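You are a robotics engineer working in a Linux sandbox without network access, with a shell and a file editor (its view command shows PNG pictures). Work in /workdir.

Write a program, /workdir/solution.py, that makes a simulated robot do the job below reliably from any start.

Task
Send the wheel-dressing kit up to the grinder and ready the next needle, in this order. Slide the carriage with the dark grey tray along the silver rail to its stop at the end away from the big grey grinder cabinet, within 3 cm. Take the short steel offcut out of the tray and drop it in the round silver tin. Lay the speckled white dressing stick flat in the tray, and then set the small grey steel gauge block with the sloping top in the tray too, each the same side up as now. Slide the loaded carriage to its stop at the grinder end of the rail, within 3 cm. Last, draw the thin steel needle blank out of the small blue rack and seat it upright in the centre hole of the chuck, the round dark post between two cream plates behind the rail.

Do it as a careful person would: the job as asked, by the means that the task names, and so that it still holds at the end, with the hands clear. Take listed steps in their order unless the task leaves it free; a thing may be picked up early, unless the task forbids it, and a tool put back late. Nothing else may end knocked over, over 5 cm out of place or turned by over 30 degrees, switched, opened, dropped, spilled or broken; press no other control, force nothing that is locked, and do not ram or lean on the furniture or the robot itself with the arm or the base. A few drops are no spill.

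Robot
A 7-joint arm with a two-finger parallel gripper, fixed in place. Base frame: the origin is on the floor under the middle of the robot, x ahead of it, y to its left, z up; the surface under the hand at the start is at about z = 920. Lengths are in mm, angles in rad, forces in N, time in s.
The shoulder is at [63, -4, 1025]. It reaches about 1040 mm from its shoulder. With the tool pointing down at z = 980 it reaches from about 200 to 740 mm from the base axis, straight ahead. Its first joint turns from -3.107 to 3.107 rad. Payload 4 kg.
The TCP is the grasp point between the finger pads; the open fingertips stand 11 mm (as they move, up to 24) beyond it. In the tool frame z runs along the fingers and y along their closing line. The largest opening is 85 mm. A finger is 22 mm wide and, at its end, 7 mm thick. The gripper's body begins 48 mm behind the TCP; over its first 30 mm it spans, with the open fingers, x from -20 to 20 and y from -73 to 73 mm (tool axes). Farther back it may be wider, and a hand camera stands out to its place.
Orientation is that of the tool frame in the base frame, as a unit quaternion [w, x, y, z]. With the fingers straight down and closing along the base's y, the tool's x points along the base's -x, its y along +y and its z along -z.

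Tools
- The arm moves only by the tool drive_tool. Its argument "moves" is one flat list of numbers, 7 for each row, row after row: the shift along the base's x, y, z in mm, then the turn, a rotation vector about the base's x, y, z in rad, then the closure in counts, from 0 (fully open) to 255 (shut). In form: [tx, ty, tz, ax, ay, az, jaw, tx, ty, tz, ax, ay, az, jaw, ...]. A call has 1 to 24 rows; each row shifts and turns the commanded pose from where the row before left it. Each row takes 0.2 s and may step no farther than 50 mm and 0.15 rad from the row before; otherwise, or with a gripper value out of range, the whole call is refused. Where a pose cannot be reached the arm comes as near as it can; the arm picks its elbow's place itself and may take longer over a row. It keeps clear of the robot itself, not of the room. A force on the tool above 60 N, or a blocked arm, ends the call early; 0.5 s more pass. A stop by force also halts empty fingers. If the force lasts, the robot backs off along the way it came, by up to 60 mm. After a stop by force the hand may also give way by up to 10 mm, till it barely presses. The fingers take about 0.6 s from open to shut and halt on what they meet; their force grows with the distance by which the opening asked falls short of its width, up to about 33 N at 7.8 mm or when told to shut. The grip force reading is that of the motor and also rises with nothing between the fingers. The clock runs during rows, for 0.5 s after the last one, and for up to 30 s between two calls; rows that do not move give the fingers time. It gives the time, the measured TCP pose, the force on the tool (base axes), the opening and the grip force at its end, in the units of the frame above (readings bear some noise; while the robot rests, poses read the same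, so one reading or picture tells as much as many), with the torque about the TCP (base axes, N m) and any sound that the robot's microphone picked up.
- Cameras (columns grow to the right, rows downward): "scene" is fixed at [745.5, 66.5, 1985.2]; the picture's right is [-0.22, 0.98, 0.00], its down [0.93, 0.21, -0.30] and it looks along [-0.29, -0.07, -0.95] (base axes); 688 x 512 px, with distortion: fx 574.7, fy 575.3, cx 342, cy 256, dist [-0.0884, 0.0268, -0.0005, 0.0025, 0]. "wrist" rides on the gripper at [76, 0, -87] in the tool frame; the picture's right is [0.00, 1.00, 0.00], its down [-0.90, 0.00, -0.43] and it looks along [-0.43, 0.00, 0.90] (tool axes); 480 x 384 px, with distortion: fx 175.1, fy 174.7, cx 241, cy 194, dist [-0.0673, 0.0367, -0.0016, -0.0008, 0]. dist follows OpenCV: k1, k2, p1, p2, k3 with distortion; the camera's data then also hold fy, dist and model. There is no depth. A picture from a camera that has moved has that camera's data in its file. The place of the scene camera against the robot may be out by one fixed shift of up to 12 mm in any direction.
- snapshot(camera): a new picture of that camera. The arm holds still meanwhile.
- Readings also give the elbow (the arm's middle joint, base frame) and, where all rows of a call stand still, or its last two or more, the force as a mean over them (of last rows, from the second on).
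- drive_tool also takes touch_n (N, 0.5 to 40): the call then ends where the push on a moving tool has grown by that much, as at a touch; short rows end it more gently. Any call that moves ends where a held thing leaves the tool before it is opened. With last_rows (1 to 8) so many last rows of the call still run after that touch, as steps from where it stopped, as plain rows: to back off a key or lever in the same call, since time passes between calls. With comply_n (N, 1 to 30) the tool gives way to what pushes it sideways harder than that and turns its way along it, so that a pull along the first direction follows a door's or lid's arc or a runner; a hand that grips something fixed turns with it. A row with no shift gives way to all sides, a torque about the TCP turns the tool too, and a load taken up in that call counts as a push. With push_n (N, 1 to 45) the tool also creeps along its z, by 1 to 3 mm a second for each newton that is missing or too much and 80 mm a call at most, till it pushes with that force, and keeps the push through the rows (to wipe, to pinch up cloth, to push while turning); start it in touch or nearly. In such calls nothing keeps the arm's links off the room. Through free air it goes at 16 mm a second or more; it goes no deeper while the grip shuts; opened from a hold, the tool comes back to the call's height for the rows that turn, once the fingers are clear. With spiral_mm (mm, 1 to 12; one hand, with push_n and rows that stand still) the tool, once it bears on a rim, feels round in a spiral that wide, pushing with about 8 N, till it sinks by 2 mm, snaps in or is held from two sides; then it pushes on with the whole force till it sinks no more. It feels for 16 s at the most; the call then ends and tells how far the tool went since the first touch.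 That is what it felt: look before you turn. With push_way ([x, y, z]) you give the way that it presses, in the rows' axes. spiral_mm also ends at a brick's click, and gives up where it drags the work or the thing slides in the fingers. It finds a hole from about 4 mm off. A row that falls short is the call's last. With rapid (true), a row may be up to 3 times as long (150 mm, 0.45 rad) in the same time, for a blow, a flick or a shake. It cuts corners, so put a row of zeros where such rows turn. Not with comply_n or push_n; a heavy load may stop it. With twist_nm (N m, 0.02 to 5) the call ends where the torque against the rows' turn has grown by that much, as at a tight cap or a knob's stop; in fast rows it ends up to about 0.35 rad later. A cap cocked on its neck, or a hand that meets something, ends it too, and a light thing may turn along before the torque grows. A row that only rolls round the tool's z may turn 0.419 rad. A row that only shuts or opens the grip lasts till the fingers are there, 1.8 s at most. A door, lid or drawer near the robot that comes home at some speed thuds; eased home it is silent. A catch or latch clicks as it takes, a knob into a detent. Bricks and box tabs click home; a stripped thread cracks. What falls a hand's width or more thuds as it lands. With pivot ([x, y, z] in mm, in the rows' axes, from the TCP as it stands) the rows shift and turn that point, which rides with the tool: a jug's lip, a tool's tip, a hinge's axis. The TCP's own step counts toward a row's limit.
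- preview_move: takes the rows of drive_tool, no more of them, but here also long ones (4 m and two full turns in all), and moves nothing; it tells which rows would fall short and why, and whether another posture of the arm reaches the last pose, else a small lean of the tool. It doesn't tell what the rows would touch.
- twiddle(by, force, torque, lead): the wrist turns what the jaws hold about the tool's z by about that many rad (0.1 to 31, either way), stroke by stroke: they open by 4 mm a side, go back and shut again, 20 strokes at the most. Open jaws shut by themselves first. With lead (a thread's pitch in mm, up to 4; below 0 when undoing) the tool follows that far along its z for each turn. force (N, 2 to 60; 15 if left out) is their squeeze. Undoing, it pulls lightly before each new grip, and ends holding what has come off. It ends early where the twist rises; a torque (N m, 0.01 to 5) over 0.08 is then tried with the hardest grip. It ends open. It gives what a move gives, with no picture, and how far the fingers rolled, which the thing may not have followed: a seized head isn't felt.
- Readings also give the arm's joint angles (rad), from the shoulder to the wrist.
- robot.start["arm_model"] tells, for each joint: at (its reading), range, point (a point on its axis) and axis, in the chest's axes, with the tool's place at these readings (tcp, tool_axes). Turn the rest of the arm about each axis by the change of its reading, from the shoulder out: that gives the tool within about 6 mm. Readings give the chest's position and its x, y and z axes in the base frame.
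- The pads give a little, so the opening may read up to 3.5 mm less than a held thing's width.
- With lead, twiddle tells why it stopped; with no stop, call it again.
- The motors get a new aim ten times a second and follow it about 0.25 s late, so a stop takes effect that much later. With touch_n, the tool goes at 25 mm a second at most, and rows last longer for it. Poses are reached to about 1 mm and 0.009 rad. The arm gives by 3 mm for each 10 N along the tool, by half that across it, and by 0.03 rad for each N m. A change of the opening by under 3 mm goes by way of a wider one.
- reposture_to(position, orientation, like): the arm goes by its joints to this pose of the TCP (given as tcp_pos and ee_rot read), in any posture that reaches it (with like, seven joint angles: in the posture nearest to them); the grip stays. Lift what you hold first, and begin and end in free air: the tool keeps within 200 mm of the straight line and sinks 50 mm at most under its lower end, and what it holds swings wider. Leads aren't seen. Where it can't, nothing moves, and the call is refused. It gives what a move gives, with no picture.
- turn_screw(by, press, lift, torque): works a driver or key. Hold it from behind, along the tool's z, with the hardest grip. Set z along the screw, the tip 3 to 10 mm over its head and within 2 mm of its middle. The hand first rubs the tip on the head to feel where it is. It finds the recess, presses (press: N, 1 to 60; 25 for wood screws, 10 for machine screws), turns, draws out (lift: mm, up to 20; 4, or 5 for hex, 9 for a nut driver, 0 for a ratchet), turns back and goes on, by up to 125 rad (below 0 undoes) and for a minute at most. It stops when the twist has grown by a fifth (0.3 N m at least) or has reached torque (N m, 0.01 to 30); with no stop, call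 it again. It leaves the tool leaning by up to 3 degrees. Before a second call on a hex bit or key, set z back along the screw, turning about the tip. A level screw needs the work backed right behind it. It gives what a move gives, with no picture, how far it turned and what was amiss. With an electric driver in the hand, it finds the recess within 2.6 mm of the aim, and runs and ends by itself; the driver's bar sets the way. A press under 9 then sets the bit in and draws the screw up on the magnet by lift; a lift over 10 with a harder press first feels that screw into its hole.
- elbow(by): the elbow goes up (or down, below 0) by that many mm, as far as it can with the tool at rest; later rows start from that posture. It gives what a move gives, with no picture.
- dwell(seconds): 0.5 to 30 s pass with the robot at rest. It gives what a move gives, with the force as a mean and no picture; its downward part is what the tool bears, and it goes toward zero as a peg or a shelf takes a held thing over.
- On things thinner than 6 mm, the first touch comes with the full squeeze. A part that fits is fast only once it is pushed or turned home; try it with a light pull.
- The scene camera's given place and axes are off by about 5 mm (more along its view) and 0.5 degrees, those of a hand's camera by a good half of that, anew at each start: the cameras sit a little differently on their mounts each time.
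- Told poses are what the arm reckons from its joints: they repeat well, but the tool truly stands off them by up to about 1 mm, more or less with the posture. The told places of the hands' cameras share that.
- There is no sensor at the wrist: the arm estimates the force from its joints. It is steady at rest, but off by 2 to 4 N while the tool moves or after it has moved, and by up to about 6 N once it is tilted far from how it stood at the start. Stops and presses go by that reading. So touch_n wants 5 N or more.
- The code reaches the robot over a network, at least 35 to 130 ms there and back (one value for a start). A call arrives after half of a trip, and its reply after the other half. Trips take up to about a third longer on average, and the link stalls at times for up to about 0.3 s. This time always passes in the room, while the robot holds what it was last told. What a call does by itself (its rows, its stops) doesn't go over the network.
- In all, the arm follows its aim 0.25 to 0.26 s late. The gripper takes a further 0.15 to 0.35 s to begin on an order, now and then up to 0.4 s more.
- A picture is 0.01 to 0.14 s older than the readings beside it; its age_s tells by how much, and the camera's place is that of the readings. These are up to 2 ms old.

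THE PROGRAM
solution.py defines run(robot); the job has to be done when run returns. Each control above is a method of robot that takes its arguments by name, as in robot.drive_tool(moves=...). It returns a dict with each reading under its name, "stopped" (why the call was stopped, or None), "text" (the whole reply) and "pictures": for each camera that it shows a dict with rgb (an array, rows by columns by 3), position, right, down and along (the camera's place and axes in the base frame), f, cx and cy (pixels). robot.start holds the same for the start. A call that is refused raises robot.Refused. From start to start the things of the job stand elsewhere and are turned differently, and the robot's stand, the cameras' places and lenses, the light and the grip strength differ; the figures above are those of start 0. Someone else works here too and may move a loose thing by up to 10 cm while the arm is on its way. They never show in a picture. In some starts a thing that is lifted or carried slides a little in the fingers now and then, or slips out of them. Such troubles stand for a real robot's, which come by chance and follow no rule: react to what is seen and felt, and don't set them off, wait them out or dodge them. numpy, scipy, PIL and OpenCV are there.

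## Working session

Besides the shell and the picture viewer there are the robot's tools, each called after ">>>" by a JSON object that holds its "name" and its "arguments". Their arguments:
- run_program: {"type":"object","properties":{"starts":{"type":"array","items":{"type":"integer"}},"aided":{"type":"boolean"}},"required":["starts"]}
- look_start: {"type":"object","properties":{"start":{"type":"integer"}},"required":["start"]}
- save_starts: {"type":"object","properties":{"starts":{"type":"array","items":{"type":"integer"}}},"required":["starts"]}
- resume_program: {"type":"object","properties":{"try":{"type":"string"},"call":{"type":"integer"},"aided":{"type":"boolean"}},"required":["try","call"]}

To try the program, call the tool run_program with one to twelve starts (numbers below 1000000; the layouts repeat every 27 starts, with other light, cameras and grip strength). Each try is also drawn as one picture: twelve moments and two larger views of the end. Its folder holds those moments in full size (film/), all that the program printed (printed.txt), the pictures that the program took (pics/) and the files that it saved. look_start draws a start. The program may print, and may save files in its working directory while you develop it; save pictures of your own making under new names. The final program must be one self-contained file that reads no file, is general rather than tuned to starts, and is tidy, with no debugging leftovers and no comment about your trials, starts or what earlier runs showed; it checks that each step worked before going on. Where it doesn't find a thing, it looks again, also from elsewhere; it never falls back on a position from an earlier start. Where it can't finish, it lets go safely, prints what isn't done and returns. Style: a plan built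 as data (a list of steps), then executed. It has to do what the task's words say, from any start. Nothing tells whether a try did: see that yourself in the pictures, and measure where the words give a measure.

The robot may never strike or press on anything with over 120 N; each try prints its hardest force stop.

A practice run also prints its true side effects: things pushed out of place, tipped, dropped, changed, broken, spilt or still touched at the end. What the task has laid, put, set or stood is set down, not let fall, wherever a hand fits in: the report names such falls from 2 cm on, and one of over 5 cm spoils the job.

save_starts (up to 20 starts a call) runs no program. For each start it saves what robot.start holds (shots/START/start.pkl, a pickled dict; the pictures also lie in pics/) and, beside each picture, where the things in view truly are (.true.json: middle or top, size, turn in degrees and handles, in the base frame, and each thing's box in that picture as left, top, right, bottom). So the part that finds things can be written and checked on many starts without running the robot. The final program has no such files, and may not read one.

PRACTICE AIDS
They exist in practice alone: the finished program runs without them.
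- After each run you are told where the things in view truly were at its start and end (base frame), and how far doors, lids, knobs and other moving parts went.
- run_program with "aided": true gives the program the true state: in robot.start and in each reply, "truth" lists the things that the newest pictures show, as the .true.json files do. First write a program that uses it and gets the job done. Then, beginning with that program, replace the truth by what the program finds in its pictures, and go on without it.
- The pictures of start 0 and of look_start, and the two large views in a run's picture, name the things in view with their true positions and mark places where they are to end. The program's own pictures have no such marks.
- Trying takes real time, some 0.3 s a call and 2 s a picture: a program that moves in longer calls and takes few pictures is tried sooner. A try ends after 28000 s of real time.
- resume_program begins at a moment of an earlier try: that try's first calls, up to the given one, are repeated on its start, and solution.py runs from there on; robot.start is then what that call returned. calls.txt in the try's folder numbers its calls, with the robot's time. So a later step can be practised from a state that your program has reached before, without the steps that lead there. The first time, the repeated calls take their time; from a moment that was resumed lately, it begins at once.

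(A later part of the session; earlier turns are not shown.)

```bash
cd /workdir && cat src/30_find.py
```

```text
# ---------------------------------------------------------------- finding things in a picture

def rail_samples(view, frame, xs, ys, image):
    """The image on a grid at the rail's height; NaN where it is not seen."""
    points = frame.to_base(lattice(xs, ys, [RAIL_TOP])).reshape(len(xs), len(ys), 3)
    return np.where(view.sees(points), view.sample(image, points), np.nan)


def find_rail(view):
    """A frame on the long bright band of the rail's width, or None."""
    tone, xs, ys = view.tone(1.0), np.arange(250.0, 1000, 3), np.arange(-900.0, 900, 15)
    best, most = None, 20
    for yaw in np.radians(np.arange(-40, 40.1, 1.0)):
        grid = rail_samples(view, Frame(np.zeros(3), yaw), xs, ys, tone)
        inside = np.min([np.roll(grid, k, 0) for k in (-9, 0, 9)], 0)
        outside = np.max([np.roll(grid, k, 0) for k in (-13, 15)], 0)
        votes = np.nansum(np.clip(inside - outside, 0, 1.2), 1)
        if votes.max() > most:
            best, most = Frame(heading(yaw) * xs[votes.argmax()], yaw), votes.max()
    return best


def refine_rail(views, rail):
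    """Fit the frame to the rail's far edge, as the hand's camera sees it."""
    xs, ys = RAIL_HALF + np.arange(-35, 35, 0.25), spread(RAIL_ENDS[0] + 40, RAIL_ENDS[1] - 40, 6)
    edge = []
    for view in views:
        grid = rail_samples(view, rail, xs, ys, cv2.GaussianBlur(view.grey, (0, 0), 0.7))
        fall = np.nan_to_num(grid[:-12] - grid[12:])
        good = (fall.max(0) > 35) & (abs(ys - rail.to_local(view.pos)[1]) < 200) & ~np.isnan(grid).any(0)
        edge += list(zip(xs[fall.argmax(0) + 6][good], ys[good]))
    if len(edge) < 30:
        return None
    x, y = np.array(edge).T
    offset, slope = least_squares(lambda line: line[0] + line[1] * y - x, [np.median(x), 0], loss="soft_l1").x
    if np.median(abs(offset + slope * y - x)) > 2:
        return None
    return Frame(rail.to_base([offset - RAIL_HALF, 0, 0]), rail.yaw - np.arctan(slope))


def find_chuck(view, rail):
    """The rail's frame, moved along to the middle of the two cream plates, or None."""
    tone, ys = view.tone(1.0), np.arange(-700, 700, 1.0)

    def shade(offsets, percent):
        local = lattice(CHUCK_X + np.linspace(-25, 25, 7), offsets, [PLATE_TOP])
        points = rail.to_base(local + ys[:, None, None] * [0, 1, 0])
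        return np.percentile(np.where(view.sees(points), view.sample(tone, points), np.nan), percent, axis=1)

    scores = []
    for middle in (-PLATE_Y, PLATE_Y):
        beside = np.fmin(shade([middle - 12], 50), shade([middle + 12], 50))
        scores.append(shade([middle - 4, middle, middle + 4], 15) - beside)
    scores = np.nan_to_num(np.min(scores, 0))
    if scores.max() < 0.6:
        return None
    return Frame(rail.to_base([0, ys[scores.argmax()], 0]), rail.yaw)


def find_tray(view, rail):
    """Where along the rail the tray's middle is, from the stretch of rail that it hides, or None."""
    ys = np.arange(RAIL_ENDS[0] + 5, RAIL_ENDS[1] - 5, 0.5)
    shade = np.percentile(rail_samples(view, rail, np.linspace(-24, 24, 13), ys, view.grey), 15, axis=0)
    eye = rail.to_local(view.pos)
    shade[abs(ys - eye[1]) > 1.3 * (eye[2] - RAIL_TOP)] = np.nan
    if np.isfinite(shade).sum() < 200:
        return None
    dim, bright = np.nanpercentile(shade, [10, 95])
    dark = np.nan_to_num(np.clip((0.6 * dim + 0.4 * bright - shade) / 20, -1, 1))
    total = np.cumsum(dark) * 0.5
    stretch = (eye[2] - RAIL_TOP) / (eye[2] - TRAY_RIM)
    low, high = ys - TRAY_OUTER[1], ys + TRAY_OUTER[1]
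    low = np.minimum(low, eye[1] + (low - eye[1]) * stretch)
    high = np.maximum(high, eye[1] + (high - eye[1]) * stretch)

    def darkness(start, end):
        return np.interp(end, ys, total) - np.interp(start, ys, total)

    ends = np.array([darkness(low, low + 12) - darkness(low - 12, low),
                     darkness(high - 12, high) - darkness(high, high + 12)])
    best = np.argmax(darkness(low, high) + ends.sum(0))
    if bright < 1.5 * dim or darkness(low, high)[best] < 50 or ends[:, best].max() < 14:
        return None
    return ys[best]


def find_bore(view, guess, reach):
    """The mouth of the chuck's centre hole, a dark spot amid three bright screws, or None."""
    radius = round(4.5 * view.focal[0] / np.linalg.norm(guess - view.pos)) + 1
    points = guess + lattice(spread(-reach, reach, 0.7), spread(-reach, reach, 0.7), [0])
    screws = np.array([heading(angle) * SCREW_RING for angle in np.arange(36) * np.pi / 18]).reshape(3, 12, 3)
    tone = view.tone(radius / 3)
    ring = view.sample(tone, points[:, None, None] + screws)
    shine = np.clip(ring - np.median(ring, (1, 2), keepdims=True), 0, 0.3).mean(1).max(1) / 0.3
    scores = view.sample(dark_spots(view.grey, radius, 0.8), points) * shine * view.sees(points)
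    if scores.max() < 0.2:
        return None
    pixel = spot_centre(cv2.GaussianBlur(view.grey, (0, 0), 0.6), view.project(points[scores.argmax()]), radius)
    return view.at_height(view.pos + view.ray(pixel), guess[2])


def outline(shape):
    """The four sides of a shape, each a list of (outward direction, points on it)."""
    if shape is TIN:
        angles = np.arange(32).reshape(4, 8) * np.pi / 16
        return [[(a, heading(a)[None] * shape.width / 2) for a in side] for side in angles]
    x, y = shape.length / 2, shape.width / 2
    along, across = spread(-0.9 * x, 0.9 * x, max(3, x / 7)), spread(-0.6 * y, 0.6 * y, y / 3)
    return [[(0, lattice([x], across, [0]))], [(np.pi, lattice([-x], across, [0]))],
            [(np.pi / 2, lattice(along, [y], [0]))], [(-np.pi / 2, lattice(along, [-y], [0]))]]


class EdgeMap:
    """A picture's edges, laid on level grids at the heights of a shape's top and foot."""

    def __init__(self, view, image, frame, zone, shape, step):
        self.step = step
        self.border = int(np.hypot(shape.length, shape.width) / 2 / step) + 2
        self.xs, self.ys = np.arange(*zone.xs, step), np.arange(*zone.ys, step)
        xs, ys = (axis[0] + step * np.arange(-self.border, len(axis) + self.border) for axis in (self.xs, self.ys))
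        eye = frame.to_local(view.pos)
        self.to_eye = np.float32(np.meshgrid(eye[0] - xs, eye[1] - ys, indexing="ij"))
        slopes = np.gradient(image)
        self.levels = []
        for z in (zone.floor + shape.face, zone.floor):
            points = frame.to_base(lattice(xs, ys, [z])).reshape(len(xs), len(ys), 3)
            uv = view.project(points)
            down, right = (pick_pixels(slope, uv) for slope in slopes)
            rise = right * np.array(np.gradient(uv[..., 0])) + down * np.array(np.gradient(uv[..., 1]))
            seen = view.sees(points)
            rise *= seen * np.hypot(down, right) / (np.hypot(*rise) + 1e-9)
            self.levels.append((np.float32(rise), np.float32(seen)))

    def falling(self, angle):
        """How clearly the picture darkens towards `angle`, 0 to 1, and where that can be seen."""
        c, s = float(np.cos(angle)), float(np.sin(angle))
        top, foot = (-(c * x + s * y) - abs(c * y - s * x) for (x, y), _ in self.levels)
        facing = c * self.to_eye[0] + s * self.to_eye[1] > 0
        fall = np.maximum(np.maximum(top, foot * facing), 0)
        return fall / (fall + 0.06), self.levels[0][1]

    def shifted(self, grid, offset):
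        i, j = self.border + np.round(offset[:2] / self.step).astype(int)
        return grid[i:i + len(self.xs), j:j + len(self.ys)]

    def match(self, shape, yaw, blind):
        """How well the outline fits at each place, 0 to 1; `blind` sides may be out of sight."""
        weakness, hidden, axes = 0, 0, turn(UP * yaw)
        for side in outline(shape):
            clear, seen, count = 0, 0, 0
            for angle, points in side:
                fall, visible = self.falling(angle + yaw)
                for offset in points @ axes.T:
                    clear = clear + self.shifted(fall, offset)
                    seen = seen + self.shifted(visible, offset)
                    count += 1
            shown = seen > 0.3 * count
            weakness = weakness + shown * (seen + 0.5) / (clear + 0.02 * count)
            hidden = hidden + ~shown
        return (hidden <= blind) * (4 - hidden) / np.maximum(weakness, 1)


def best_fit(view, image, rail, zone, shape, step, yaws, blind):
    edges = EdgeMap(view, image, rail, zone, shape, step)
    best = None
    for yaw in [0.0] if shape is TIN else yaws:
        scores = edges.match(shape, yaw, blind)
        i, j = np.unravel_index(scores.argmax(), scores.shape)
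        if best is None or scores[i, j] > best.score:
            best = Thing(shape, rail.to_base([edges.xs[i], edges.ys[j], zone.floor]), rail.yaw + yaw, scores[i, j])
    return best


def best_rod(view, image, rail, zone, shape, columns, step, yaws):
    """The best line of a rod's length that is darker or brighter than both its sides."""
    may_be_dark = shape is not OFFCUT or zone.floor > BENCH + 1
    middle = rail.to_base([np.mean(zone.xs), np.mean(zone.ys), zone.floor + shape.width / 2])
    half = np.array([np.ptp(zone.xs), np.ptp(zone.ys)]) / 2
    xs, ys = (np.arange(-size, size, step) for size in half + shape.length / 2 + 15)
    points = middle + lattice(xs, ys, [0]).reshape(len(xs), len(ys), 3) @ rail.axes.T
    within = (abs(xs) < half[0])[:, None] & (abs(ys) < half[1])
    free = np.uint8(view.sees(points) & (rail.to_local(points)[..., 0] > BENCH_EDGE + 6))
    for column in columns:
        corners = column_corners(column, middle[2], min(column.top, view.pos[2] - 30), 0 if shape is OFFCUT else 4)
        shadow = ((view.at_height(corners, middle[2]) - middle) @ rail.axes[:, :2] - [xs[0], ys[0]]) / step
        cv2.fillConvexPoly(free, cv2.convexHull(np.int32(shadow[:, ::-1].round())), 0)
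    flat = np.float32(np.dstack([view.sample(image, points), free, within]))

    def moved(grid, along=0.0, across=0.0):
        return np.roll(grid, (round(along / step), round(across / step)), (0, 1))

    def mean_along(grid, length):
        return cv2.blur(grid, (1, round(length / step) | 1))

    best = None
    for yaw in yaws:
        axes = turn(UP * yaw)[:2, :2]
        reach = abs(axes.T) @ half + [shape.length / 2 + 15, 10]
        first = (-axes @ reach - [xs[0], ys[0]]) / step
        shade, seen, wanted = cv2.split(cv2.warpAffine(
            flat, np.c_[axes[::-1, ::-1], first[::-1]], tuple(np.int32(2 * reach[::-1] / step).tolist()),
            flags=cv2.INTER_LINEAR | cv2.WARP_INVERSE_MAP))
        shade, flank = mean_along(shade, 5), shape.width / 2 + 2.5
        left, right = moved(shade, 0, flank), moved(shade, 0, -flank)
        lines = [moved(shade, 0, k * (shape.width / 2 - 1)) for k in (-1, 0, 1)]
        contrast = np.sqrt(sum(np.maximum((line - left) * (line - right), 0) * (may_be_dark | (line > left))
                               for line in lines) / 3)
        contrast = np.maximum(contrast - 0.025, 0) / (contrast + 0.06 + abs(left - right) / 2)
        quarters = mean_along(contrast * seen, shape.length / 4)
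        quarters = [moved(quarters, k * shape.length / 8) for k in (-3, -1, 1, 3)]
        beyond = cv2.dilate(mean_along(np.where(seen > 0.5, contrast, 0.25), 8), np.ones((1, round(9 / step) | 1)))
        beyond = np.maximum(*[moved(beyond, k * (shape.length / 2 + 7)) for k in (-1, 1)])
        scores = wanted * (np.minimum.reduce(quarters) / 2 + sum(quarters) / 8 - beyond * (shape is not NEEDLE_PART))
        peak = np.unravel_index(scores.argmax(), scores.shape)
        if best is None or scores[peak] > best.score:
            place = middle + rail.axes[:, :2] @ axes @ (np.array(peak) * step - reach)
            best = Thing(shape, at_level(place, zone.floor), rail.yaw + yaw, scores[peak])
    return best


def zone_around(rail, point, reach):
    x, y, z = rail.to_local(point)
    return Zone((x - reach, x + reach), (y - reach, y + reach), z)


def visible_part(view, rail, zone):
    """The part of the zone that the view shows from not too far aside, or None."""
    local = lattice(spread(*zone.xs, 10), spread(*zone.ys, 10), [zone.floor])
    way = rail.to_base(local) - view.pos
    local = local[view.sees(rail.to_base(local)) & (np.hypot(way[:, 0], way[:, 1]) < -1.3 * way[:, 2])]
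    if len(local) == 0 or np.ptp(local[:, :2], axis=0).min() < 5:
        return None
    return Zone(*zip(local.min(0)[:2], local.max(0)[:2]), zone.floor)


def blueness(view):
    smooth = cv2.GaussianBlur(view.rgb, (0, 0), 0.8)
    return np.clip(smooth[..., 2] - 1.35 * smooth[..., 0], 0, None) / 50


def looks_right(view, rail, thing):
    """The stick must be white, and speckled if in doubt; the block must not be a link of the dark cable chain."""
    x, y = thing.shape.length * 0.42, thing.shape.width * 0.28
    face = thing.to_base(lattice(spread(-x, x, 1), spread(-y, y, 1), [thing.shape.face]))
    shade = view.sample(view.grey, face[view.sees(face)])
    specks, dim, light = np.percentile(shade, [2, 25, 70]) if len(shade) else (0, 0, 0)
    if thing.shape is STICK:
        return light > 110 and dim > 0.72 * light and (specks < 0.92 * light or light > 245 or thing.score > 0.65)
    return thing.shape is not BLOCK or dim > 65 or rail.to_local(thing.origin)[0] < CHAIN_X - 14


def find_thing(view, rail, zone, shape, least, blind=0):
    """The best fitting thing of this shape in the zone, or None."""
    zone = visible_part(view, rail, zone)
    if zone is None:
        return None
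    image = blueness(view) if shape is RACK else view.tone(0.8)
    step = min(1.5, shape.width / 6)
    twist = 3.5 * step / shape.length
    rough = best_fit(view, image, rail, zone, shape, step, np.arange(0, np.pi, twist), blind)
    yaws = rough.yaw - rail.yaw + twist * np.linspace(-1, 1, 11)
    thing = best_fit(view, image, rail, zone_around(rail, rough.origin, 3), shape, 0.4, yaws, blind)
    return thing if thing.score > least and looks_right(view, rail, thing) else None


def find_rod(view, rail, zone, shape, columns, least):
    """The best fitting steel rod of this size that lies in the zone, outside the obstacles, or None."""
    zone = visible_part(view, rail, zone)
    if zone is None:
        return None
    image, twist = view.tone(0.6), 3.5 / shape.length
    off_edges = 0.15 * (zone.floor == RAIL_TOP)
    yaws = np.arange(off_edges - np.pi / 2, np.pi / 2 - off_edges, twist)
    rough = best_rod(view, image, rail, zone, shape, columns, 1.0, yaws)
    yaws = rough.yaw - rail.yaw + twist * np.linspace(-1, 1, 11)
    rod = best_rod(view, image, rail, zone_around(rail, rough.origin, 4), shape, columns, 0.5, yaws)
    return rod if rod.score > least else None


def ridge(view, points, axis):
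    """How much a needle through the points would differ in colour from both its sides, 0 to 1."""
    aside = unit(np.cross(points - view.pos, axis))
    uv = view.project(points)
    step = view.project(points + aside) - uv
    smooth = cv2.split(np.log(cv2.GaussianBlur(view.rgb, (0, 0), 0.6) + 15))
    left, *lines, right = (np.array([pick_pixels(colour, uv + offset * step) for colour in smooth])
                           for offset in (-3.8, -1.1, 0, 1.1, 3.8))
    contrast = np.sqrt(np.maximum(((lines - left) * (lines - right)).mean(1), 0)).mean(0)
    return view.sees(points) * contrast / (contrast + 0.18)


def find_upright(views, mouths):
    """The needle that stands in one of these holes: (hole, place at its mouth, way up, score)."""
    heights = np.arange(6.0, 79, 1.5)[:, None]
    leans = lattice(spread(-0.066, 0.066, 0.006), spread(-0.066, 0.066, 0.006), [0])
    best = None
    for mouth in mouths:
        starts = mouth + leans * RACK_DEPTH / 2
        points = starts[:, None] + heights * (leans + UP)[:, None]
        scores = np.mean([ridge(view, points, UP).mean(1) for view in views], 0)
        k = scores.argmax()
        if best is None or scores[k] > best[3]:
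            best = mouth, starts[k], unit(leans[k] + UP), scores[k]
    return best


def best_needle(views, pairs):
    """The needle that fits the pictures best, on any of the lines through these pairs of points."""
    ways, steps = unit(pairs[:, 1:] - pairs[:, :1]), np.arange(-120.0, 121, 2)
    points = pairs.mean(1, keepdims=True) + steps[:, None] * ways
    shown = np.sort([ridge(view, points, ways) for view in views], 0)
    total = np.cumsum(shown[:-1].mean(0) * (points[..., 2] > BENCH - 6), 1)
    count, margin = NEEDLE.length // 2, 10
    first = np.arange(margin, len(steps) - count - margin)

    def mean(start, end):
        return (total[:, first + end] - total[:, first + start]) / (end - start)

    ends = mean(0, 4) - mean(-4, 0) + mean(count - 4, count) - mean(count, count + 4)
    scores = mean(0, count) + 0.1 * ends - 0.6 * np.maximum(mean(-margin, -1), mean(count + 1, count + margin))
    line, start = np.unravel_index(scores.argmax(), scores.shape)
    return Rod(points[line, first[start] + 1:][:count].mean(0), ways[line, 0], scores[line, start])


def fit_needle(views, part):
    """The needle in space, given a part of it as the first picture shows it, laid on a level."""
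    ends = part.to_base(np.outer([-0.5, 0.5], [part.shape.length, 0, 0]) + UP * NEEDLE.width / 2)
    heights = lattice(*[spread(BENCH - 2, BENCH + 90, 2)] * 2)
    rod = best_needle(views, views[0].at_height(ends, heights[..., None]))
    for step in (3, 3, 1.5, 1.5, 0.8, 0.4):
        aside = unit(np.cross(UP, rod.way))
        moves = lattice(*[[0, -step, step]] * 4).reshape(-1, 2, 2) @ [aside, np.cross(rod.way, aside)]
        rod = best_needle(views, rod.middle + np.outer([-0.5, 0.5], rod.way) * NEEDLE.length + moves)
    return rod


def find_tip(view, rail, tip):
    """A point on the line of sight to the hanging needle's end, seen dark against the rail, or None."""
    sight = unit(tip - view.pos)
    aside = unit(np.cross(sight, UP))
    along = np.cross(aside, sight)
    ups, sides = np.arange(-25, 25, 0.1), np.arange(-9, 9, 0.2)
    points = tip + ups[:, None, None] * along + sides[:, None] * aside
    on_rail = abs(rail.to_local(view.at_height(points, RAIL_TOP))[..., 0]) < RAIL_HALF - 3
    ups, points = ups[on_rail.all(1)], points[on_rail.all(1)]
    if len(ups) < 60:
        return None
    shade = view.sample(cv2.GaussianBlur(view.grey, (0, 0), 0.6), points)
    dark = 1 - shade / np.median(shade, axis=1, keepdims=True)
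    near = abs(sides - sides[dark[-30:].mean(0).argmax()]) < 2.5
    depth = dark[:, near].mean(1)
    end = np.argmin(np.cumsum(depth - depth[-30:].mean() / 2))
    if depth[-30:].mean() < 0.08 or not 15 < end < len(ups) - 30:
        return None
    end = np.argmin(np.cumsum(depth - depth[end + 15:end + 45].mean() / 2))
    profile = dark[end + 10:end + 70].mean(0)
    weight = near * np.clip(profile / profile[near].max() - 0.25, 0, 0.4)
    rounding = NEEDLE.width / 2 * abs(sight[2]) * np.pi / 4
    return tip + (ups[end] + rounding) * along + (weight @ sides) / weight.sum() * aside
```

```bash
cd /workdir && cat src/40_arm.py src/50_job.py
```

```text
# ---------------------------------------------------------------- the arm

class Arm:
    """Moves, grip and pictures, on top of the robot's controls."""

    def __init__(self, robot):
        self.robot = robot
        self.reading = start = robot.start
        self.jaw = 0
        self.held = None
        self.parted = None
        self.mount = None
        joints = np.array(start["arm_model"]["point"], float)
        self.shoulder = np.array(start["chest position"]) + at_level(joints[0], joints[1][2])
        self.upper = np.linalg.norm(joints[3] - joints[1])
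        self.fore = np.linalg.norm(joints[5] - joints[3])
        self.hand = np.linalg.norm(start["arm_model"]["tcp"] - joints[5])
        self.eye = self.rot.T @ (np.array(start["pictures"]["wrist"]["position"]) - self.pos)

    @property
    def pos(self):
        return np.array(self.reading["tcp_pos"], float)

    @property
    def rot(self):
        return Rotation.from_quat(np.roll(self.reading["ee_rot"], -1)).as_matrix()

    @property
    def width(self):
        return float(self.reading["width"])

    def bearing(self, pos):
        return np.arctan2(pos[1] - self.shoulder[1], pos[0] - self.shoulder[0])

    def posture(self, pos, rot):
        """The joint angles that give this pose with the elbow up, or None if it is too far or near."""
        wrist = pos - self.hand * rot[:, 2] - self.shoulder
        out = np.hypot(wrist[0], wrist[1])
        cosine = (wrist @ wrist - self.upper ** 2 - self.fore ** 2) / (2 * self.upper * self.fore)
        if abs(cosine) > 1 or out < 90:
            return None
        bend = np.arccos(cosine)
        lift = np.arctan2(out, wrist[2]) - np.arctan2(self.fore * np.sin(bend), self.upper + self.fore * cosine)
        swivel = np.arctan2(wrist[1], wrist[0])
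        side = heading(swivel + np.pi / 2)
        forearm = turn(side * (lift + bend)) @ UP
        hinge = unit(np.cross(forearm, rot[:, 2]))
        twist = np.arctan2(np.cross(hinge, side) @ forearm, hinge @ side)
        roll = np.arctan2(rot[:, 0] @ hinge, -rot[:, 1] @ hinge)
        return np.array([swivel, lift, 0.0, bend, twist, np.arccos(forearm @ rot[:, 2]), roll])

    def reaches(self, pos, rot):
        q = self.posture(pos, rot)
        return q is not None and 0.3 < q[3] < 2.45 and q[5] < 1.97 and abs(q[6]) < 2.85

    def leaned(self, pos, rot):
        """`rot`, with the fingers swung outwards as far as it takes to reach `pos`."""
        axis = heading(self.bearing(pos) - np.pi / 2)
        for lean in np.arange(0, 0.9, 0.04):
            if self.reaches(pos, turn(axis * lean) @ rot):
                return turn(axis * lean) @ rot
        return rot

    def attitude(self, pos, rot):
        """The tool's lean (two numbers) and roll, as seen along the arm."""
        local = turn(-UP * self.bearing(pos)) @ rot @ tool_rot(0).T
        lean = np.cross(UP, local[:, 2]) / np.sinc(np.arccos(min(local[2, 2], 1.0)) / np.pi)
        rest = turn(-lean) @ local
        return np.array([lean[0], lean[1], np.arctan2(rest[1, 0], rest[0, 0])])

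    def line(self, start, end, step=40.0):
        """Poses a row apart on a straight line; the wrist rolls the way that its joint allows."""
        first, last = self.attitude(*start), self.attitude(*end)
        count = max(1, int(np.ceil(np.linalg.norm(end[0] - start[0]) / step)))
        while True:
            poses = []
            for part in np.linspace(0, 1, count + 1):
                pos = start[0] + part * (end[0] - start[0])
                lean_x, lean_y, roll = first + part * (last - first)
                poses.append((pos, turn(UP * self.bearing(pos)) @ turn([lean_x, lean_y, 0]) @ tool_rot(roll)))
            if all(np.linalg.norm(rotvec(b[1] @ a[1].T)) < 0.135 for a, b in zip(poses, poses[1:])):
                return poses
            count += 1 + count // 8

    def path(self, waypoints, step):
        legs = [self.line(start, end, step)[1:] for start, end in zip(waypoints, waypoints[1:])]
        return [waypoints[0], *chain(*legs)]

    def drive(self, steps, **options):
        """Run rows (shift and turn); True if something stopped them."""
        for first in range(0, len(steps), 24):
            moves = [float(value) for step in steps[first:first + 24] for value in (*step, self.jaw)]
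            self.reading = self.robot.drive_tool(moves=moves, **options)
            self.check_hold()
            if self.reading["stopped"]:
                return True
        return False

    def check_hold(self):
        if self.held and self.width < self.held.width * 0.72:
            name = self.held.shape.name
            self.part()
            raise Setback(f"the {name} slipped out of the fingers")

    def part(self):
        """Note that the hand is empty, and the pose in which its load left it."""
        if self.held:
            self.held, self.parted = None, (self.pos, self.rot)

    def follow(self, *waypoints, step=40.0):
        """Go through the poses on straight lines, in stages: leaning the tool swings the elbow out."""
        stage = []
        for pose in self.path([(self.pos, self.rot), *waypoints], step)[1:]:
            if stage and pose[1][:, 2] @ self.rot[:, 2] < np.cos(0.36):
                self.go_through(stage)
                stage = []
            stage.append(pose)
        self.go_through(stage + stage[-1:])

    def go_through(self, poses):
        pairs = zip([(self.pos, self.rot)] + poses, poses)
        stopped = self.drive([np.r_[b[0] - a[0], rotvec(b[1] @ a[1].T)] for a, b in pairs])
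        if stopped or np.linalg.norm(self.pos - poses[-1][0]) > 8:
            raise Setback("the arm did not get where it was sent")
        self.raise_elbow()

    def shift(self, delta, step=25.0, touch=None):
        """Move without turning; with `touch`, end at a touch. True if it ended early."""
        count = max(1, int(np.ceil(np.linalg.norm(delta) / step)))
        options = {"touch_n": touch} if touch else {}
        return self.drive([np.r_[np.asarray(delta) / count, 0, 0, 0]] * count, **options)

    def lower(self, z, step=5.0, touch=8.0):
        """Go down to the height z; True if something is in the way, felt twice."""
        while self.shift(UP * (z - self.pos[2]), step, touch) and self.pos[2] > z + 1.5:
            height = self.pos[2]
            self.shift(UP * max(z - height, -6.0), 1.0, touch)
            if height - self.pos[2] < 2:
                break
        return self.pos[2] > z + 1.5

    def open_to(self, width):
        self.part()
        self.jaw = round(float(np.interp(width, [0, 1, 18, 42, 64.8, WIDE_OPEN], [255, 248, 200, 130, 60, 0])))
        if abs(self.width - width) > 1:
            self.drive([np.zeros(6)] * 3)

    def shut(self):
        self.jaw = 255
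        self.drive([np.zeros(6)] * 4)

    def unwind(self, pos, rot):
        """Go by the joints to this pose, with the elbow up."""
        self.reading = self.robot.reposture_to(
            position=pos.tolist(), orientation=np.roll(Rotation.from_matrix(rot).as_quat(), 1).tolist(),
            like=self.posture(pos, rot).tolist())

    def raise_elbow(self):
        wrist = self.pos - self.hand * self.rot[:, 2]
        aside = (np.array(self.reading["elbow"]) - self.shoulder) @ heading(self.bearing(wrist) + np.pi / 2)
        if abs(aside) > 75:
            self.reading = self.robot.elbow(by=300)
            self.check_hold()

    def calibrate(self):
        for opening in KNUCKLE_HOLES:
            if self.mount is None:
                self.open_to(opening)
                self.mount = calibrate_mount(self.hand_view(), self.pos, self.rot, opening)
        self.open_to(WIDE_OPEN)

    def scene_view(self):
        return View(self.robot.snapshot(camera="scene")["pictures"]["scene"])

    def hand_view(self):
        """A picture from the hand, with the gripper masked out."""
        view = View(self.robot.snapshot(camera="wrist")["pictures"]["wrist"], self.mount)
        for box in hand_boxes(self.width)[0]:
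            view.hide(self.pos + lattice(*[spread(*span, 15) for span in box]) @ self.rot.T)
        return view


# ---------------------------------------------------------------- looking, moving and gripping

BENCH_ZONE = Zone((BENCH_EDGE - 7, -50), (-640, 520), BENCH)
RAIL_ZONE = Zone((-40, 35), RAIL_ENDS, RAIL_TOP)
CARDS_ZONE = Zone((-290, -90), (370, 580), BENCH)
STATIONS = (-270, 90, 380)
REST = (-200, 0, BENCH + 240)
LANE_X = -98.0
AT_STOP = 22.0
ASIDE = -290.0
HOVER = 45.0
RELEASE = 7.0
ASKEW = 0.7
NEEDLE_PITCH = 0.45
NEEDLE_OPENING = 18.0
NUDGES = ((0, 0), (0, 0), (1.5, 0), (0, 0), (-1.5, 0), (0, 1.3), (0, -1.3), (3, 0), (-3, 0))

# A thing in the hand: the gripped width, and the tool's pose in the thing's frame.
Hold = namedtuple("Hold", "shape width pos rot")
# Where the open hand comes down, and how far it then edges sideways before it shuts.
Grasp = namedtuple("Grasp", "pos rot opening edging hold")


class Job:
    """What is known of the bench, and the skills that the steps are made of."""

    def __init__(self, robot):
        self.arm = Arm(robot)
        self.rail = None
        self.scene_rail = None
        self.tray = None
        self.things = {}
        self.taken = {}
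        self.tries = 0
        self.missed = []
        self.mouth = np.full(3, np.inf)
        self.bore = None
        self.tip = None
        self.grip = None
        self.downward = None

    # -- obstacles and travel

    def tray_frame(self):
        return Frame(self.rail.to_base([TRAY_X, self.tray, TRAY_FLOOR]), self.rail.yaw)

    def tray_zone(self):
        x, y = TRAY_INNER
        return Zone((TRAY_X - x, TRAY_X + x), (self.tray - y, self.tray + y), TRAY_FLOOR)

    def tray_walls(self):
        (x, y), (far_x, far_y), frame = TRAY_INNER, TRAY_OUTER, self.tray_frame()
        return [Column(frame, xs, ys, TRAY_RIM) for side in (-1, 1) for xs, ys in
                (((side * x, side * far_x), (-far_y, far_y)), ((-far_x, far_x), (side * y, side * far_y)))]

    def move_tray(self, place):
        """Note the tray's new place; its load rides along."""
        for thing in self.things.values():
            if thing.origin[2] > TRAY_FLOOR - 1:
                thing.origin = thing.origin + self.rail.axes[:, 1] * (place - self.tray)
        self.tray = place

    def machine(self):
        columns = [Column(self.rail, *part) for part in (
            ((CHAIN_X, -31), (-450, 330), BENCH + 22),  # cable chain
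            ((-31, 31), RAIL_ENDS, RAIL_TOP),           # rail
            ((-42, 42), (310, 460), BENCH + 62),        # end block and motor
            ((58, 143), (-66, 66), PLATE_TOP),          # chuck and plates
            ((60, 205), (90, 330), BENCH + 110),        # index wheel
            ((62, 190), (-285, -95), BENCH + 290),      # stack of pallets
            ((0, 400), (455, 900), BENCH + 400),        # housing
            ((-400, 400), (-1200, -680), BENCH + 900))]  # grinder
        control_panel = Frame(self.rail.to_base([-420, -540, 0]), self.rail.yaw - 0.36)
        columns.append(Column(control_panel, (-400, 85), (-200, 25), BENCH + 400))
        if self.tray is not None:
            x, y = TRAY_OUTER
            columns += self.tray_walls() + [Column(self.tray_frame(), (-x, x), (-y, y), TRAY_FLOOR)]
        return columns

    def obstacles(self, floor=BENCH, without=None):
        """Everything that stands higher than `floor`."""
        columns = self.machine() + [thing.column() for thing in self.things.values() if thing.shape is not without]
        if RACK in self.things and NEEDLE not in self.taken:
            rack, top = self.things[RACK], BENCH + RACK.height + NEEDLE.length - RACK_DEPTH
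            holes = [x for x in RACK_HOLES if np.linalg.norm(rack.to_base([x, 0, RACK.height]) - self.mouth) < 6]
            columns.append(Column(rack, (min(holes or RACK_HOLES), max(holes or RACK_HOLES)), (0, 0), top, 6))
        return [column for column in columns if column.top > floor + 1]

    def body(self):
        """Points of the hand and its load, in the tool's frame."""
        hold, hand = self.arm.held, hand_points(self.arm.width)
        if hold is None:
            return hand
        return np.vstack([hand, (Thing(hold.shape, np.zeros(3), 0).points() - hold.pos) @ hold.rot])

    def room(self, poses, enough):
        """How far the hand and its load keep from everything on the way through the poses, up to `enough`."""
        body, columns = self.body(), self.obstacles()
        return min(clearance(pos + body @ rot.T, columns, enough) for pos, rot in self.arm.path(poses, 18))

    def clear_way(self, poses, margin):
        return all(self.arm.reaches(*pose) for pose in self.arm.path(poses, 18)) and self.room(poses, margin) >= margin

    def travel(self, pos, rot, height=TRAVEL_Z):
        """Go to a pose: straight if that is short and clear, else up, across and down, around tall things."""
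        arm = self.arm
        step = 25.0 if arm.held else 40.0
        if np.linalg.norm((pos - arm.pos)[:2]) < 130 and self.clear_way([(arm.pos, arm.rot), (pos, rot)], 14):
            return arm.follow((pos, rot), step=step)

        def raised(place, attitude, farthest=np.inf):
            x, y, z = self.rail.to_local(place)
            place = self.rail.to_base([min(x, farthest), y, max(z, height)])
            return place, arm.leaned(place, attitude)

        up, over = raised(arm.pos, arm.rot), raised(pos, rot)
        leave, enter = raised(arm.pos, arm.rot, -110), raised(pos, rot, -110)
        ways = [up, over], [up, enter, over], [up, leave, over], [up, leave, enter, over]
        way = max(ways, key=lambda poses: self.room(poses, 30) - len(poses))
        arm.follow(*(way if arm.pos[2] < height - 3 else way[1:]), step=step)
        if pos[2] < height or np.linalg.norm(pos - arm.pos) > 3:
            arm.follow((pos, rot), step=step)

    def skim(self, waypoints):
        """The way over these poses that keeps the load just clear of whatever it passes."""
        body, columns = self.body(), self.obstacles()
        poses = self.arm.path([(at_level(pos, 0), rot) for pos, rot in waypoints], 22)
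        heights = [lift_needed(pos + body @ rot.T, columns, 18) for pos, rot in poses]
        heights[-1] = max(heights[-1], waypoints[-1][0][2])
        heights = ndimage.grey_closing(ndimage.maximum_filter1d(heights, 3), 5)
        return [(at_level(pos, z), rot) for (pos, rot), z in zip(poses, heights)]

    def carry(self, pos, rot):
        """Bring the held thing to a pose or over it, as low as the way allows and squarely across the tray's side."""
        arm, rail = self.arm, self.rail
        ends = rail.to_local([arm.pos, pos])
        outer, inner = np.argsort(ends[:, 0])
        routes = [[]]
        if ends[outer, 0] < CHAIN_X < ends[inner, 0]:
            routes = [[ends[inner, 1] + y] for y in (0, 60, -60, 120)] + [ends[:, 1]]
        ways = [self.skim([(arm.pos, arm.rot), *[(rail.to_base([LANE_X, y, 0]), rot) for y in route], (pos, rot)])
                for route in routes]
        ways = [way for way in ways if all(p[2] < TRAVEL_Z and arm.reaches(p, r) for p, r in way)]
        if RACK not in self.things or not ways:
            return self.travel(pos, rot)
        arm.follow(*min(ways, key=lambda way: sum((p[2] - BENCH) ** 2 for p, _ in way)), step=25)

    def back_off(self):
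        """After a setback: loosen an idle grip and rise."""
        arm = self.arm
        if not arm.held and arm.jaw == 255:
            arm.open_to(arm.width + 10)
        if arm.pos[2] < TRAVEL_Z - HOVER:
            arm.shift(UP * HOVER)

    def put_back(self):
        """Return the held thing to where it was taken."""
        arm = self.arm
        pos, rot = self.taken[arm.held.shape]
        self.travel(pos + UP * HOVER, rot)
        arm.lower(pos[2], 2.0)
        arm.open_to(arm.width + RELEASE)
        arm.shift(UP * 2 * HOVER, 15)

    # -- looking

    def corrected(self, view):
        """The fixed camera's picture, its place corrected by what the hand's camera saw of the rail."""
        view.pos = self.rail.to_base(self.scene_rail.to_local(view.pos))
        view.axes = self.rail.axes @ self.scene_rail.axes.T @ view.axes
        return view

    def look_down(self, point, z=TRAVEL_Z, rot=None):
        """Bring the hand's camera over a point, or as near as there is room, and take a picture."""
        arm = self.arm
        if rot is None:
            roll = np.clip(arm.attitude(arm.pos, arm.rot)[2], -1.2, 1.2)
            rot = tool_rot(arm.bearing(point) + roll, -0.06)
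        for _ in range(3):
            pos = at_level(point - rot @ arm.eye, z)
            rot = arm.leaned(pos, rot)
        if clearance(pos + hand_points(arm.width) @ rot.T, self.obstacles()) < 16:
            if z < TRAVEL_Z:
                return self.look_down(point, z + 15, rot)
            return self.look_down(point + unit(self.rail.to_base(REST) - pos) * 15, z, rot)
        self.travel(pos, rot)
        return arm.hand_view()

    def station_view(self, y):
        return self.look_down(self.rail.to_base([-130, y, 0]), BENCH + 245, tool_rot(self.rail.yaw + np.pi / 2, 0.2))

    def chuck_views(self):
        for x, y in ((10, 90), (-50, 50), (35, 130)):
            yield self.look_down(self.rail.to_base([x, y, 0]), BENCH + 240, tool_rot(self.rail.yaw + 2.0, 0.2))

    def find(self, view, zone, shape, doubt=0.0, blind=0):
        if shape is OFFCUT:
            return find_rod(view, self.rail, zone, shape, self.obstacles(zone.floor, shape), 0.38 - 0.4 * doubt)
        return find_thing(view, self.rail, zone, shape, 0.6 - doubt, blind)

    def still_there(self, view, thing, blind=1):
        seen = self.find(view, zone_around(self.rail, thing.origin, 12), thing.shape, 0.24, blind)
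        return seen is not None and thing.agrees(seen)

    def spot(self, view):
        """The things that a picture shows on the bench."""
        found = {}
        for shape in (RACK, TIN, STICK, BLOCK, CARDS):
            if shape not in self.taken:
                thing = self.find(view, CARDS_ZONE if shape is CARDS else BENCH_ZONE, shape)
                if thing:
                    found[shape] = thing
                    view.hide(thing.points(30, 1))
        return found

    def search(self, view, shape, doubt=0.0):
        """Look for a thing on the bench, in the tray and on the rail; note what else is on the bench."""
        found = self.spot(deepcopy(view) if shape is OFFCUT else view)
        if view.pos[2] < BENCH + 450:
            self.things.update(found)
        if shape in found:
            return found[shape]
        for other in self.things.values():
            if other.shape is not shape and other.shape in self.taken:
                view.hide(other.points(30, 1))
        zones = [self.tray_zone() if shape is OFFCUT else BENCH_ZONE]
        if shape in self.taken:
            zones = [self.tray_zone(), BENCH_ZONE, RAIL_ZONE]
        things = [self.find(view, zone, shape, doubt) for zone in zones]
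        return max(filter(None, things), key=lambda thing: thing.score, default=None)

    def sweep(self, shape):
        """Pictures along the whole bench, outwards from where the thing was lost, or from the hand."""
        arm, rail = self.arm, self.rail
        here = rail.to_local(arm.parted[0] if shape in self.taken else arm.pos)[1]
        for x, ys in ((-130, range(-420, 421, 140)), (-60, range(-350, 351, 140))):
            for y in sorted(ys, key=lambda y: abs(y - here - 30)):
                yield self.look_down(rail.to_base([x, y, 0]), rot=tool_rot(rail.yaw + np.pi / 2, 0.05))

    def guesses(self, shape):
        """Places where a thing may be, the likeliest first."""
        if shape in self.things:
            yield self.things[shape].origin
        overview = [] if shape is OFFCUT else [self.corrected(self.arm.scene_view())]
        for view in chain(overview, self.sweep(shape)):
            thing = self.search(view, shape, 0.1)
            if thing:
                yield thing.origin

    def locate(self, shape):
        """Find a thing and measure it from straight above."""
        for guess in self.guesses(shape):
            for aside in ([0, 0, 0], [-45, 25, 0], [35, -35, 0], [0, 0, 0]):
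                view = self.look_down(guess + aside, BENCH + 130 if shape is OFFCUT else TRAVEL_Z)
                thing = self.search(view, shape)
                if thing:
                    self.things[shape], guess = thing, thing.origin
                    if np.linalg.norm((guess - view.pos)[:2]) < 70:
                        return thing
        self.things.pop(shape, None)
        raise Setback(f"the {shape.name} is nowhere to be seen")

    def locate_tray(self, way):
        """Measure where the tray is, from above the end that is pushed to send it that way."""
        rot = tool_rot(self.rail.yaw + way * np.pi / 2)
        for x in (-45, -15, -75):
            view = self.look_down(self.rail.to_base([x, self.tray - way * 80, 0]), rot=rot)
            expected, seen = self.tray, find_tray(view, self.rail)
            if seen is not None and abs(seen - expected) < 30:
                return self.move_tray(seen)
            if seen is None:
                seen = find_tray(self.corrected(self.arm.scene_view()), self.rail)
            if seen is not None:
                self.move_tray(seen)
        raise Setback("the tray cannot be made out")

    # -- gripping and setting down

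    def grasp_options(self, thing):
        """Ways to take a thing, as (cost, yaw, gripped width, offset, edging, pitch, cant, opening)."""
        shape, thin = thing.shape, thing.shape is OFFCUT
        ways = [(0, 0, shape.width, shape.length)]
        if thin:
            ways += [(14, askew, shape.width, shape.width) for askew in (-ASKEW, ASKEW)]
        if shape.length < 65:
            ways += [(17 if thin else 5, np.pi / 2, shape.length, shape.width)]
        pitches, cants = np.arange(-4, 5) * 0.15, [0] if thin else np.linspace(-0.24, 0.24, 5)
        for (cost, yaw, width, length), flip, notch, pitch, cant, spare in product(
                ways, (0, np.pi), range(-3, 4), pitches, cants, (18, 10)):
            offset = notch * (7 if thin else 0.08 * length)
            edging = np.clip(offset, -length / 2 - 4.5, length / 2 + 4.5) - offset
            low_corner = np.sign(pitch) * (offset + edging) + FINGER_HALF - 7 * abs(pitch)
            if thin and pitch and abs(low_corner - 1) > max(length / 2 - 6, 2.5):
                continue
            roll = wrap(thing.yaw + yaw + flip - self.arm.bearing(thing.origin))
            cost += (1 + thin) * abs(notch) + 5 * abs(pitch) + 30 * abs(cant) + (18 - spare + abs(roll)) / 5
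            opening = width + spare + 2 * FINGER_HALF * np.tan(ASKEW) * (abs(yaw) == ASKEW)
            yield cost, yaw + flip, width, offset, edging, pitch, cant, opening

    def plan_grasp(self, thing):
        """The plainest grasp that the arm reaches and that keeps the hand clear of the rest."""
        others = nearby(thing.origin, self.obstacles(thing.origin[2], thing.shape))
        best, lowest = None, np.inf
        for cost, yaw, width, offset, edging, pitch, cant, opening in sorted(self.grasp_options(thing)):
            if cost >= lowest:
                break
            rot, tip = tool_rot(yaw, pitch, cant), finger_reach(width)
            rise = 2.5 + FINGER_HALF * abs(np.sin(pitch)) + (opening / 2 + FINGER_THICK) * abs(np.sin(cant))
            pad = heading(yaw) * offset + UP * (rise - 7 * rot[2, 2])
            pos, rot = thing.to_base(pad - (tip - 7) * rot[:, 2]), thing.axes @ rot
            if not (self.arm.reaches(pos, rot) and self.arm.reaches(pos + UP * HOVER, rot)):
                continue
            hand = pos + hand_points(opening) @ rot.T
            between = pos + lattice([0], spread(-opening / 2, opening / 2, 2), [tip]) @ rot.T
            slide = heading(thing.yaw + yaw) * edging
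            gap = clearance(np.vstack([hand, between]), others, 14)
            if edging:
                gap = min(gap, clearance(hand + slide, others, 14) + 5)
            cost += (14 - gap) ** 2 / 8 + 8 * sum(np.linalg.norm(pos - missed) < 4 for missed in self.missed)
            if gap > 1 and cost < lowest and clearance(hand, [thing.column()], 2) > 1:
                level = tool_rot(yaw, pitch)
                hold = Hold(thing.shape, width, pad + heading(yaw) * edging - (tip - 7) * level[:, 2], level)
                best, lowest = Grasp(pos, rot, opening, slide, hold), cost
        if best is None:
            raise Setback(f"the hand does not fit around the {thing.shape.name}")
        return best

    def pick(self, shape):
        """Find a thing, look once more from just above it, and take it."""
        arm, thing, before = self.arm, self.locate(shape), None
        for _ in range(4):
            grasp = self.plan_grasp(thing)
            arm.open_to(grasp.opening)
            self.travel(grasp.pos + UP * HOVER, grasp.rot)
            if self.still_there(arm.hand_view(), thing) or (before and thing.agrees(before)):
                break
            before, thing = thing, self.locate(shape)
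        else:
            raise Setback(f"the {shape.name} does not stay put")
        self.missed.append(grasp.pos)
        if shape is OFFCUT:
            growth = (finger_reach(grasp.hold.width) - finger_reach(grasp.opening)) * -grasp.rot[2, 2]
            contact = grasp.pos[2] - 2.5 - growth
            arm.lower(contact + 8) or arm.lower(contact - 8, 1.0, 6)
            if abs(arm.pos[2] - contact) > 3.5:
                raise Setback(f"the fingers did not come down beside the {shape.name}")
            arm.shift(UP * (max(growth, 0) + 0.6))
            if grasp.edging.any():
                arm.shift(grasp.edging, 1.0, 6)
        elif arm.lower(grasp.pos[2]) and arm.pos[2] > grasp.pos[2] + 4:
            raise Setback(f"the fingers met something beside the {shape.name}")
        self.close_on(grasp.hold)
        arm.shift(UP * 20, 10)

    def close_on(self, hold):
        self.arm.shut()
        if not max(hold.width - 5, 0.4) < self.arm.width < hold.width + 3:
            raise Setback(f"the fingers did not close on the {hold.shape.name}")
        self.arm.held = hold._replace(width=self.arm.width)
        self.tries, self.missed = 0, []
        self.things.pop(hold.shape, None)
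        self.taken[hold.shape] = self.arm.pos, self.arm.rot

    def plan_place(self, wish):
        """A place in the tray for the held thing, near `wish`, with room for it and for the hand."""
        hold, tray = self.arm.held, self.tray_frame()
        others = nearby(tray.origin, self.obstacles(TRAY_FLOOR))
        hand = hand_points(hold.width + RELEASE)
        spots = product(np.arange(-27, 28, 3), np.arange(-90, 91, 6), np.arange(4) * np.pi / 2)
        best, lowest = None, np.inf
        for cost, x, y, yaw in sorted((np.hypot(x - wish[0], y - wish[1]) / 20, x, y, yaw) for x, y, yaw in spots):
            if cost >= lowest:
                break
            thing = Thing(hold.shape, tray.to_base([x, y, 0]), tray.yaw + yaw)
            pos, rot = thing.to_base(hold.pos), thing.axes @ hold.rot
            room = min(self.margin_in_tray(thing), clearance(thing.points(), others, 14))
            cost += (14 - room) ** 2 / 10 + 0.1 * np.linalg.norm(
                self.arm.attitude(pos, rot) - self.arm.attitude(self.arm.pos, self.arm.rot))
            if room < 3 or cost >= lowest or not all(self.arm.reaches(pos + UP * z, rot) for z in (0, HOVER)):
                continue
            gap = clearance(pos + hand @ rot.T, others, 8)
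            cost += (8 - gap) ** 2 / 8
            if gap > 1 and cost < lowest:
                best, lowest = thing, cost
        if best is None:
            raise Setback(f"there is no room in the tray for the {hold.shape.name}")
        return best

    def margin_in_tray(self, thing):
        return (TRAY_INNER - abs(self.tray_frame().to_local(thing.points())[:, :2])).min()

    def set_down(self, thing):
        """Lower the held thing until it bears at that place, and let go."""
        arm, hold = self.arm, self.arm.held
        pos, rot = thing.to_base(hold.pos), thing.axes @ hold.rot
        self.carry(pos + UP * 25, rot)
        arm.lower(pos[2] + 10) or arm.lower(pos[2] - 6, 1.5, 7)
        self.things[thing.shape] = thing
        arm.open_to(arm.width + RELEASE)
        arm.shift(UP * HOVER, 15)
```

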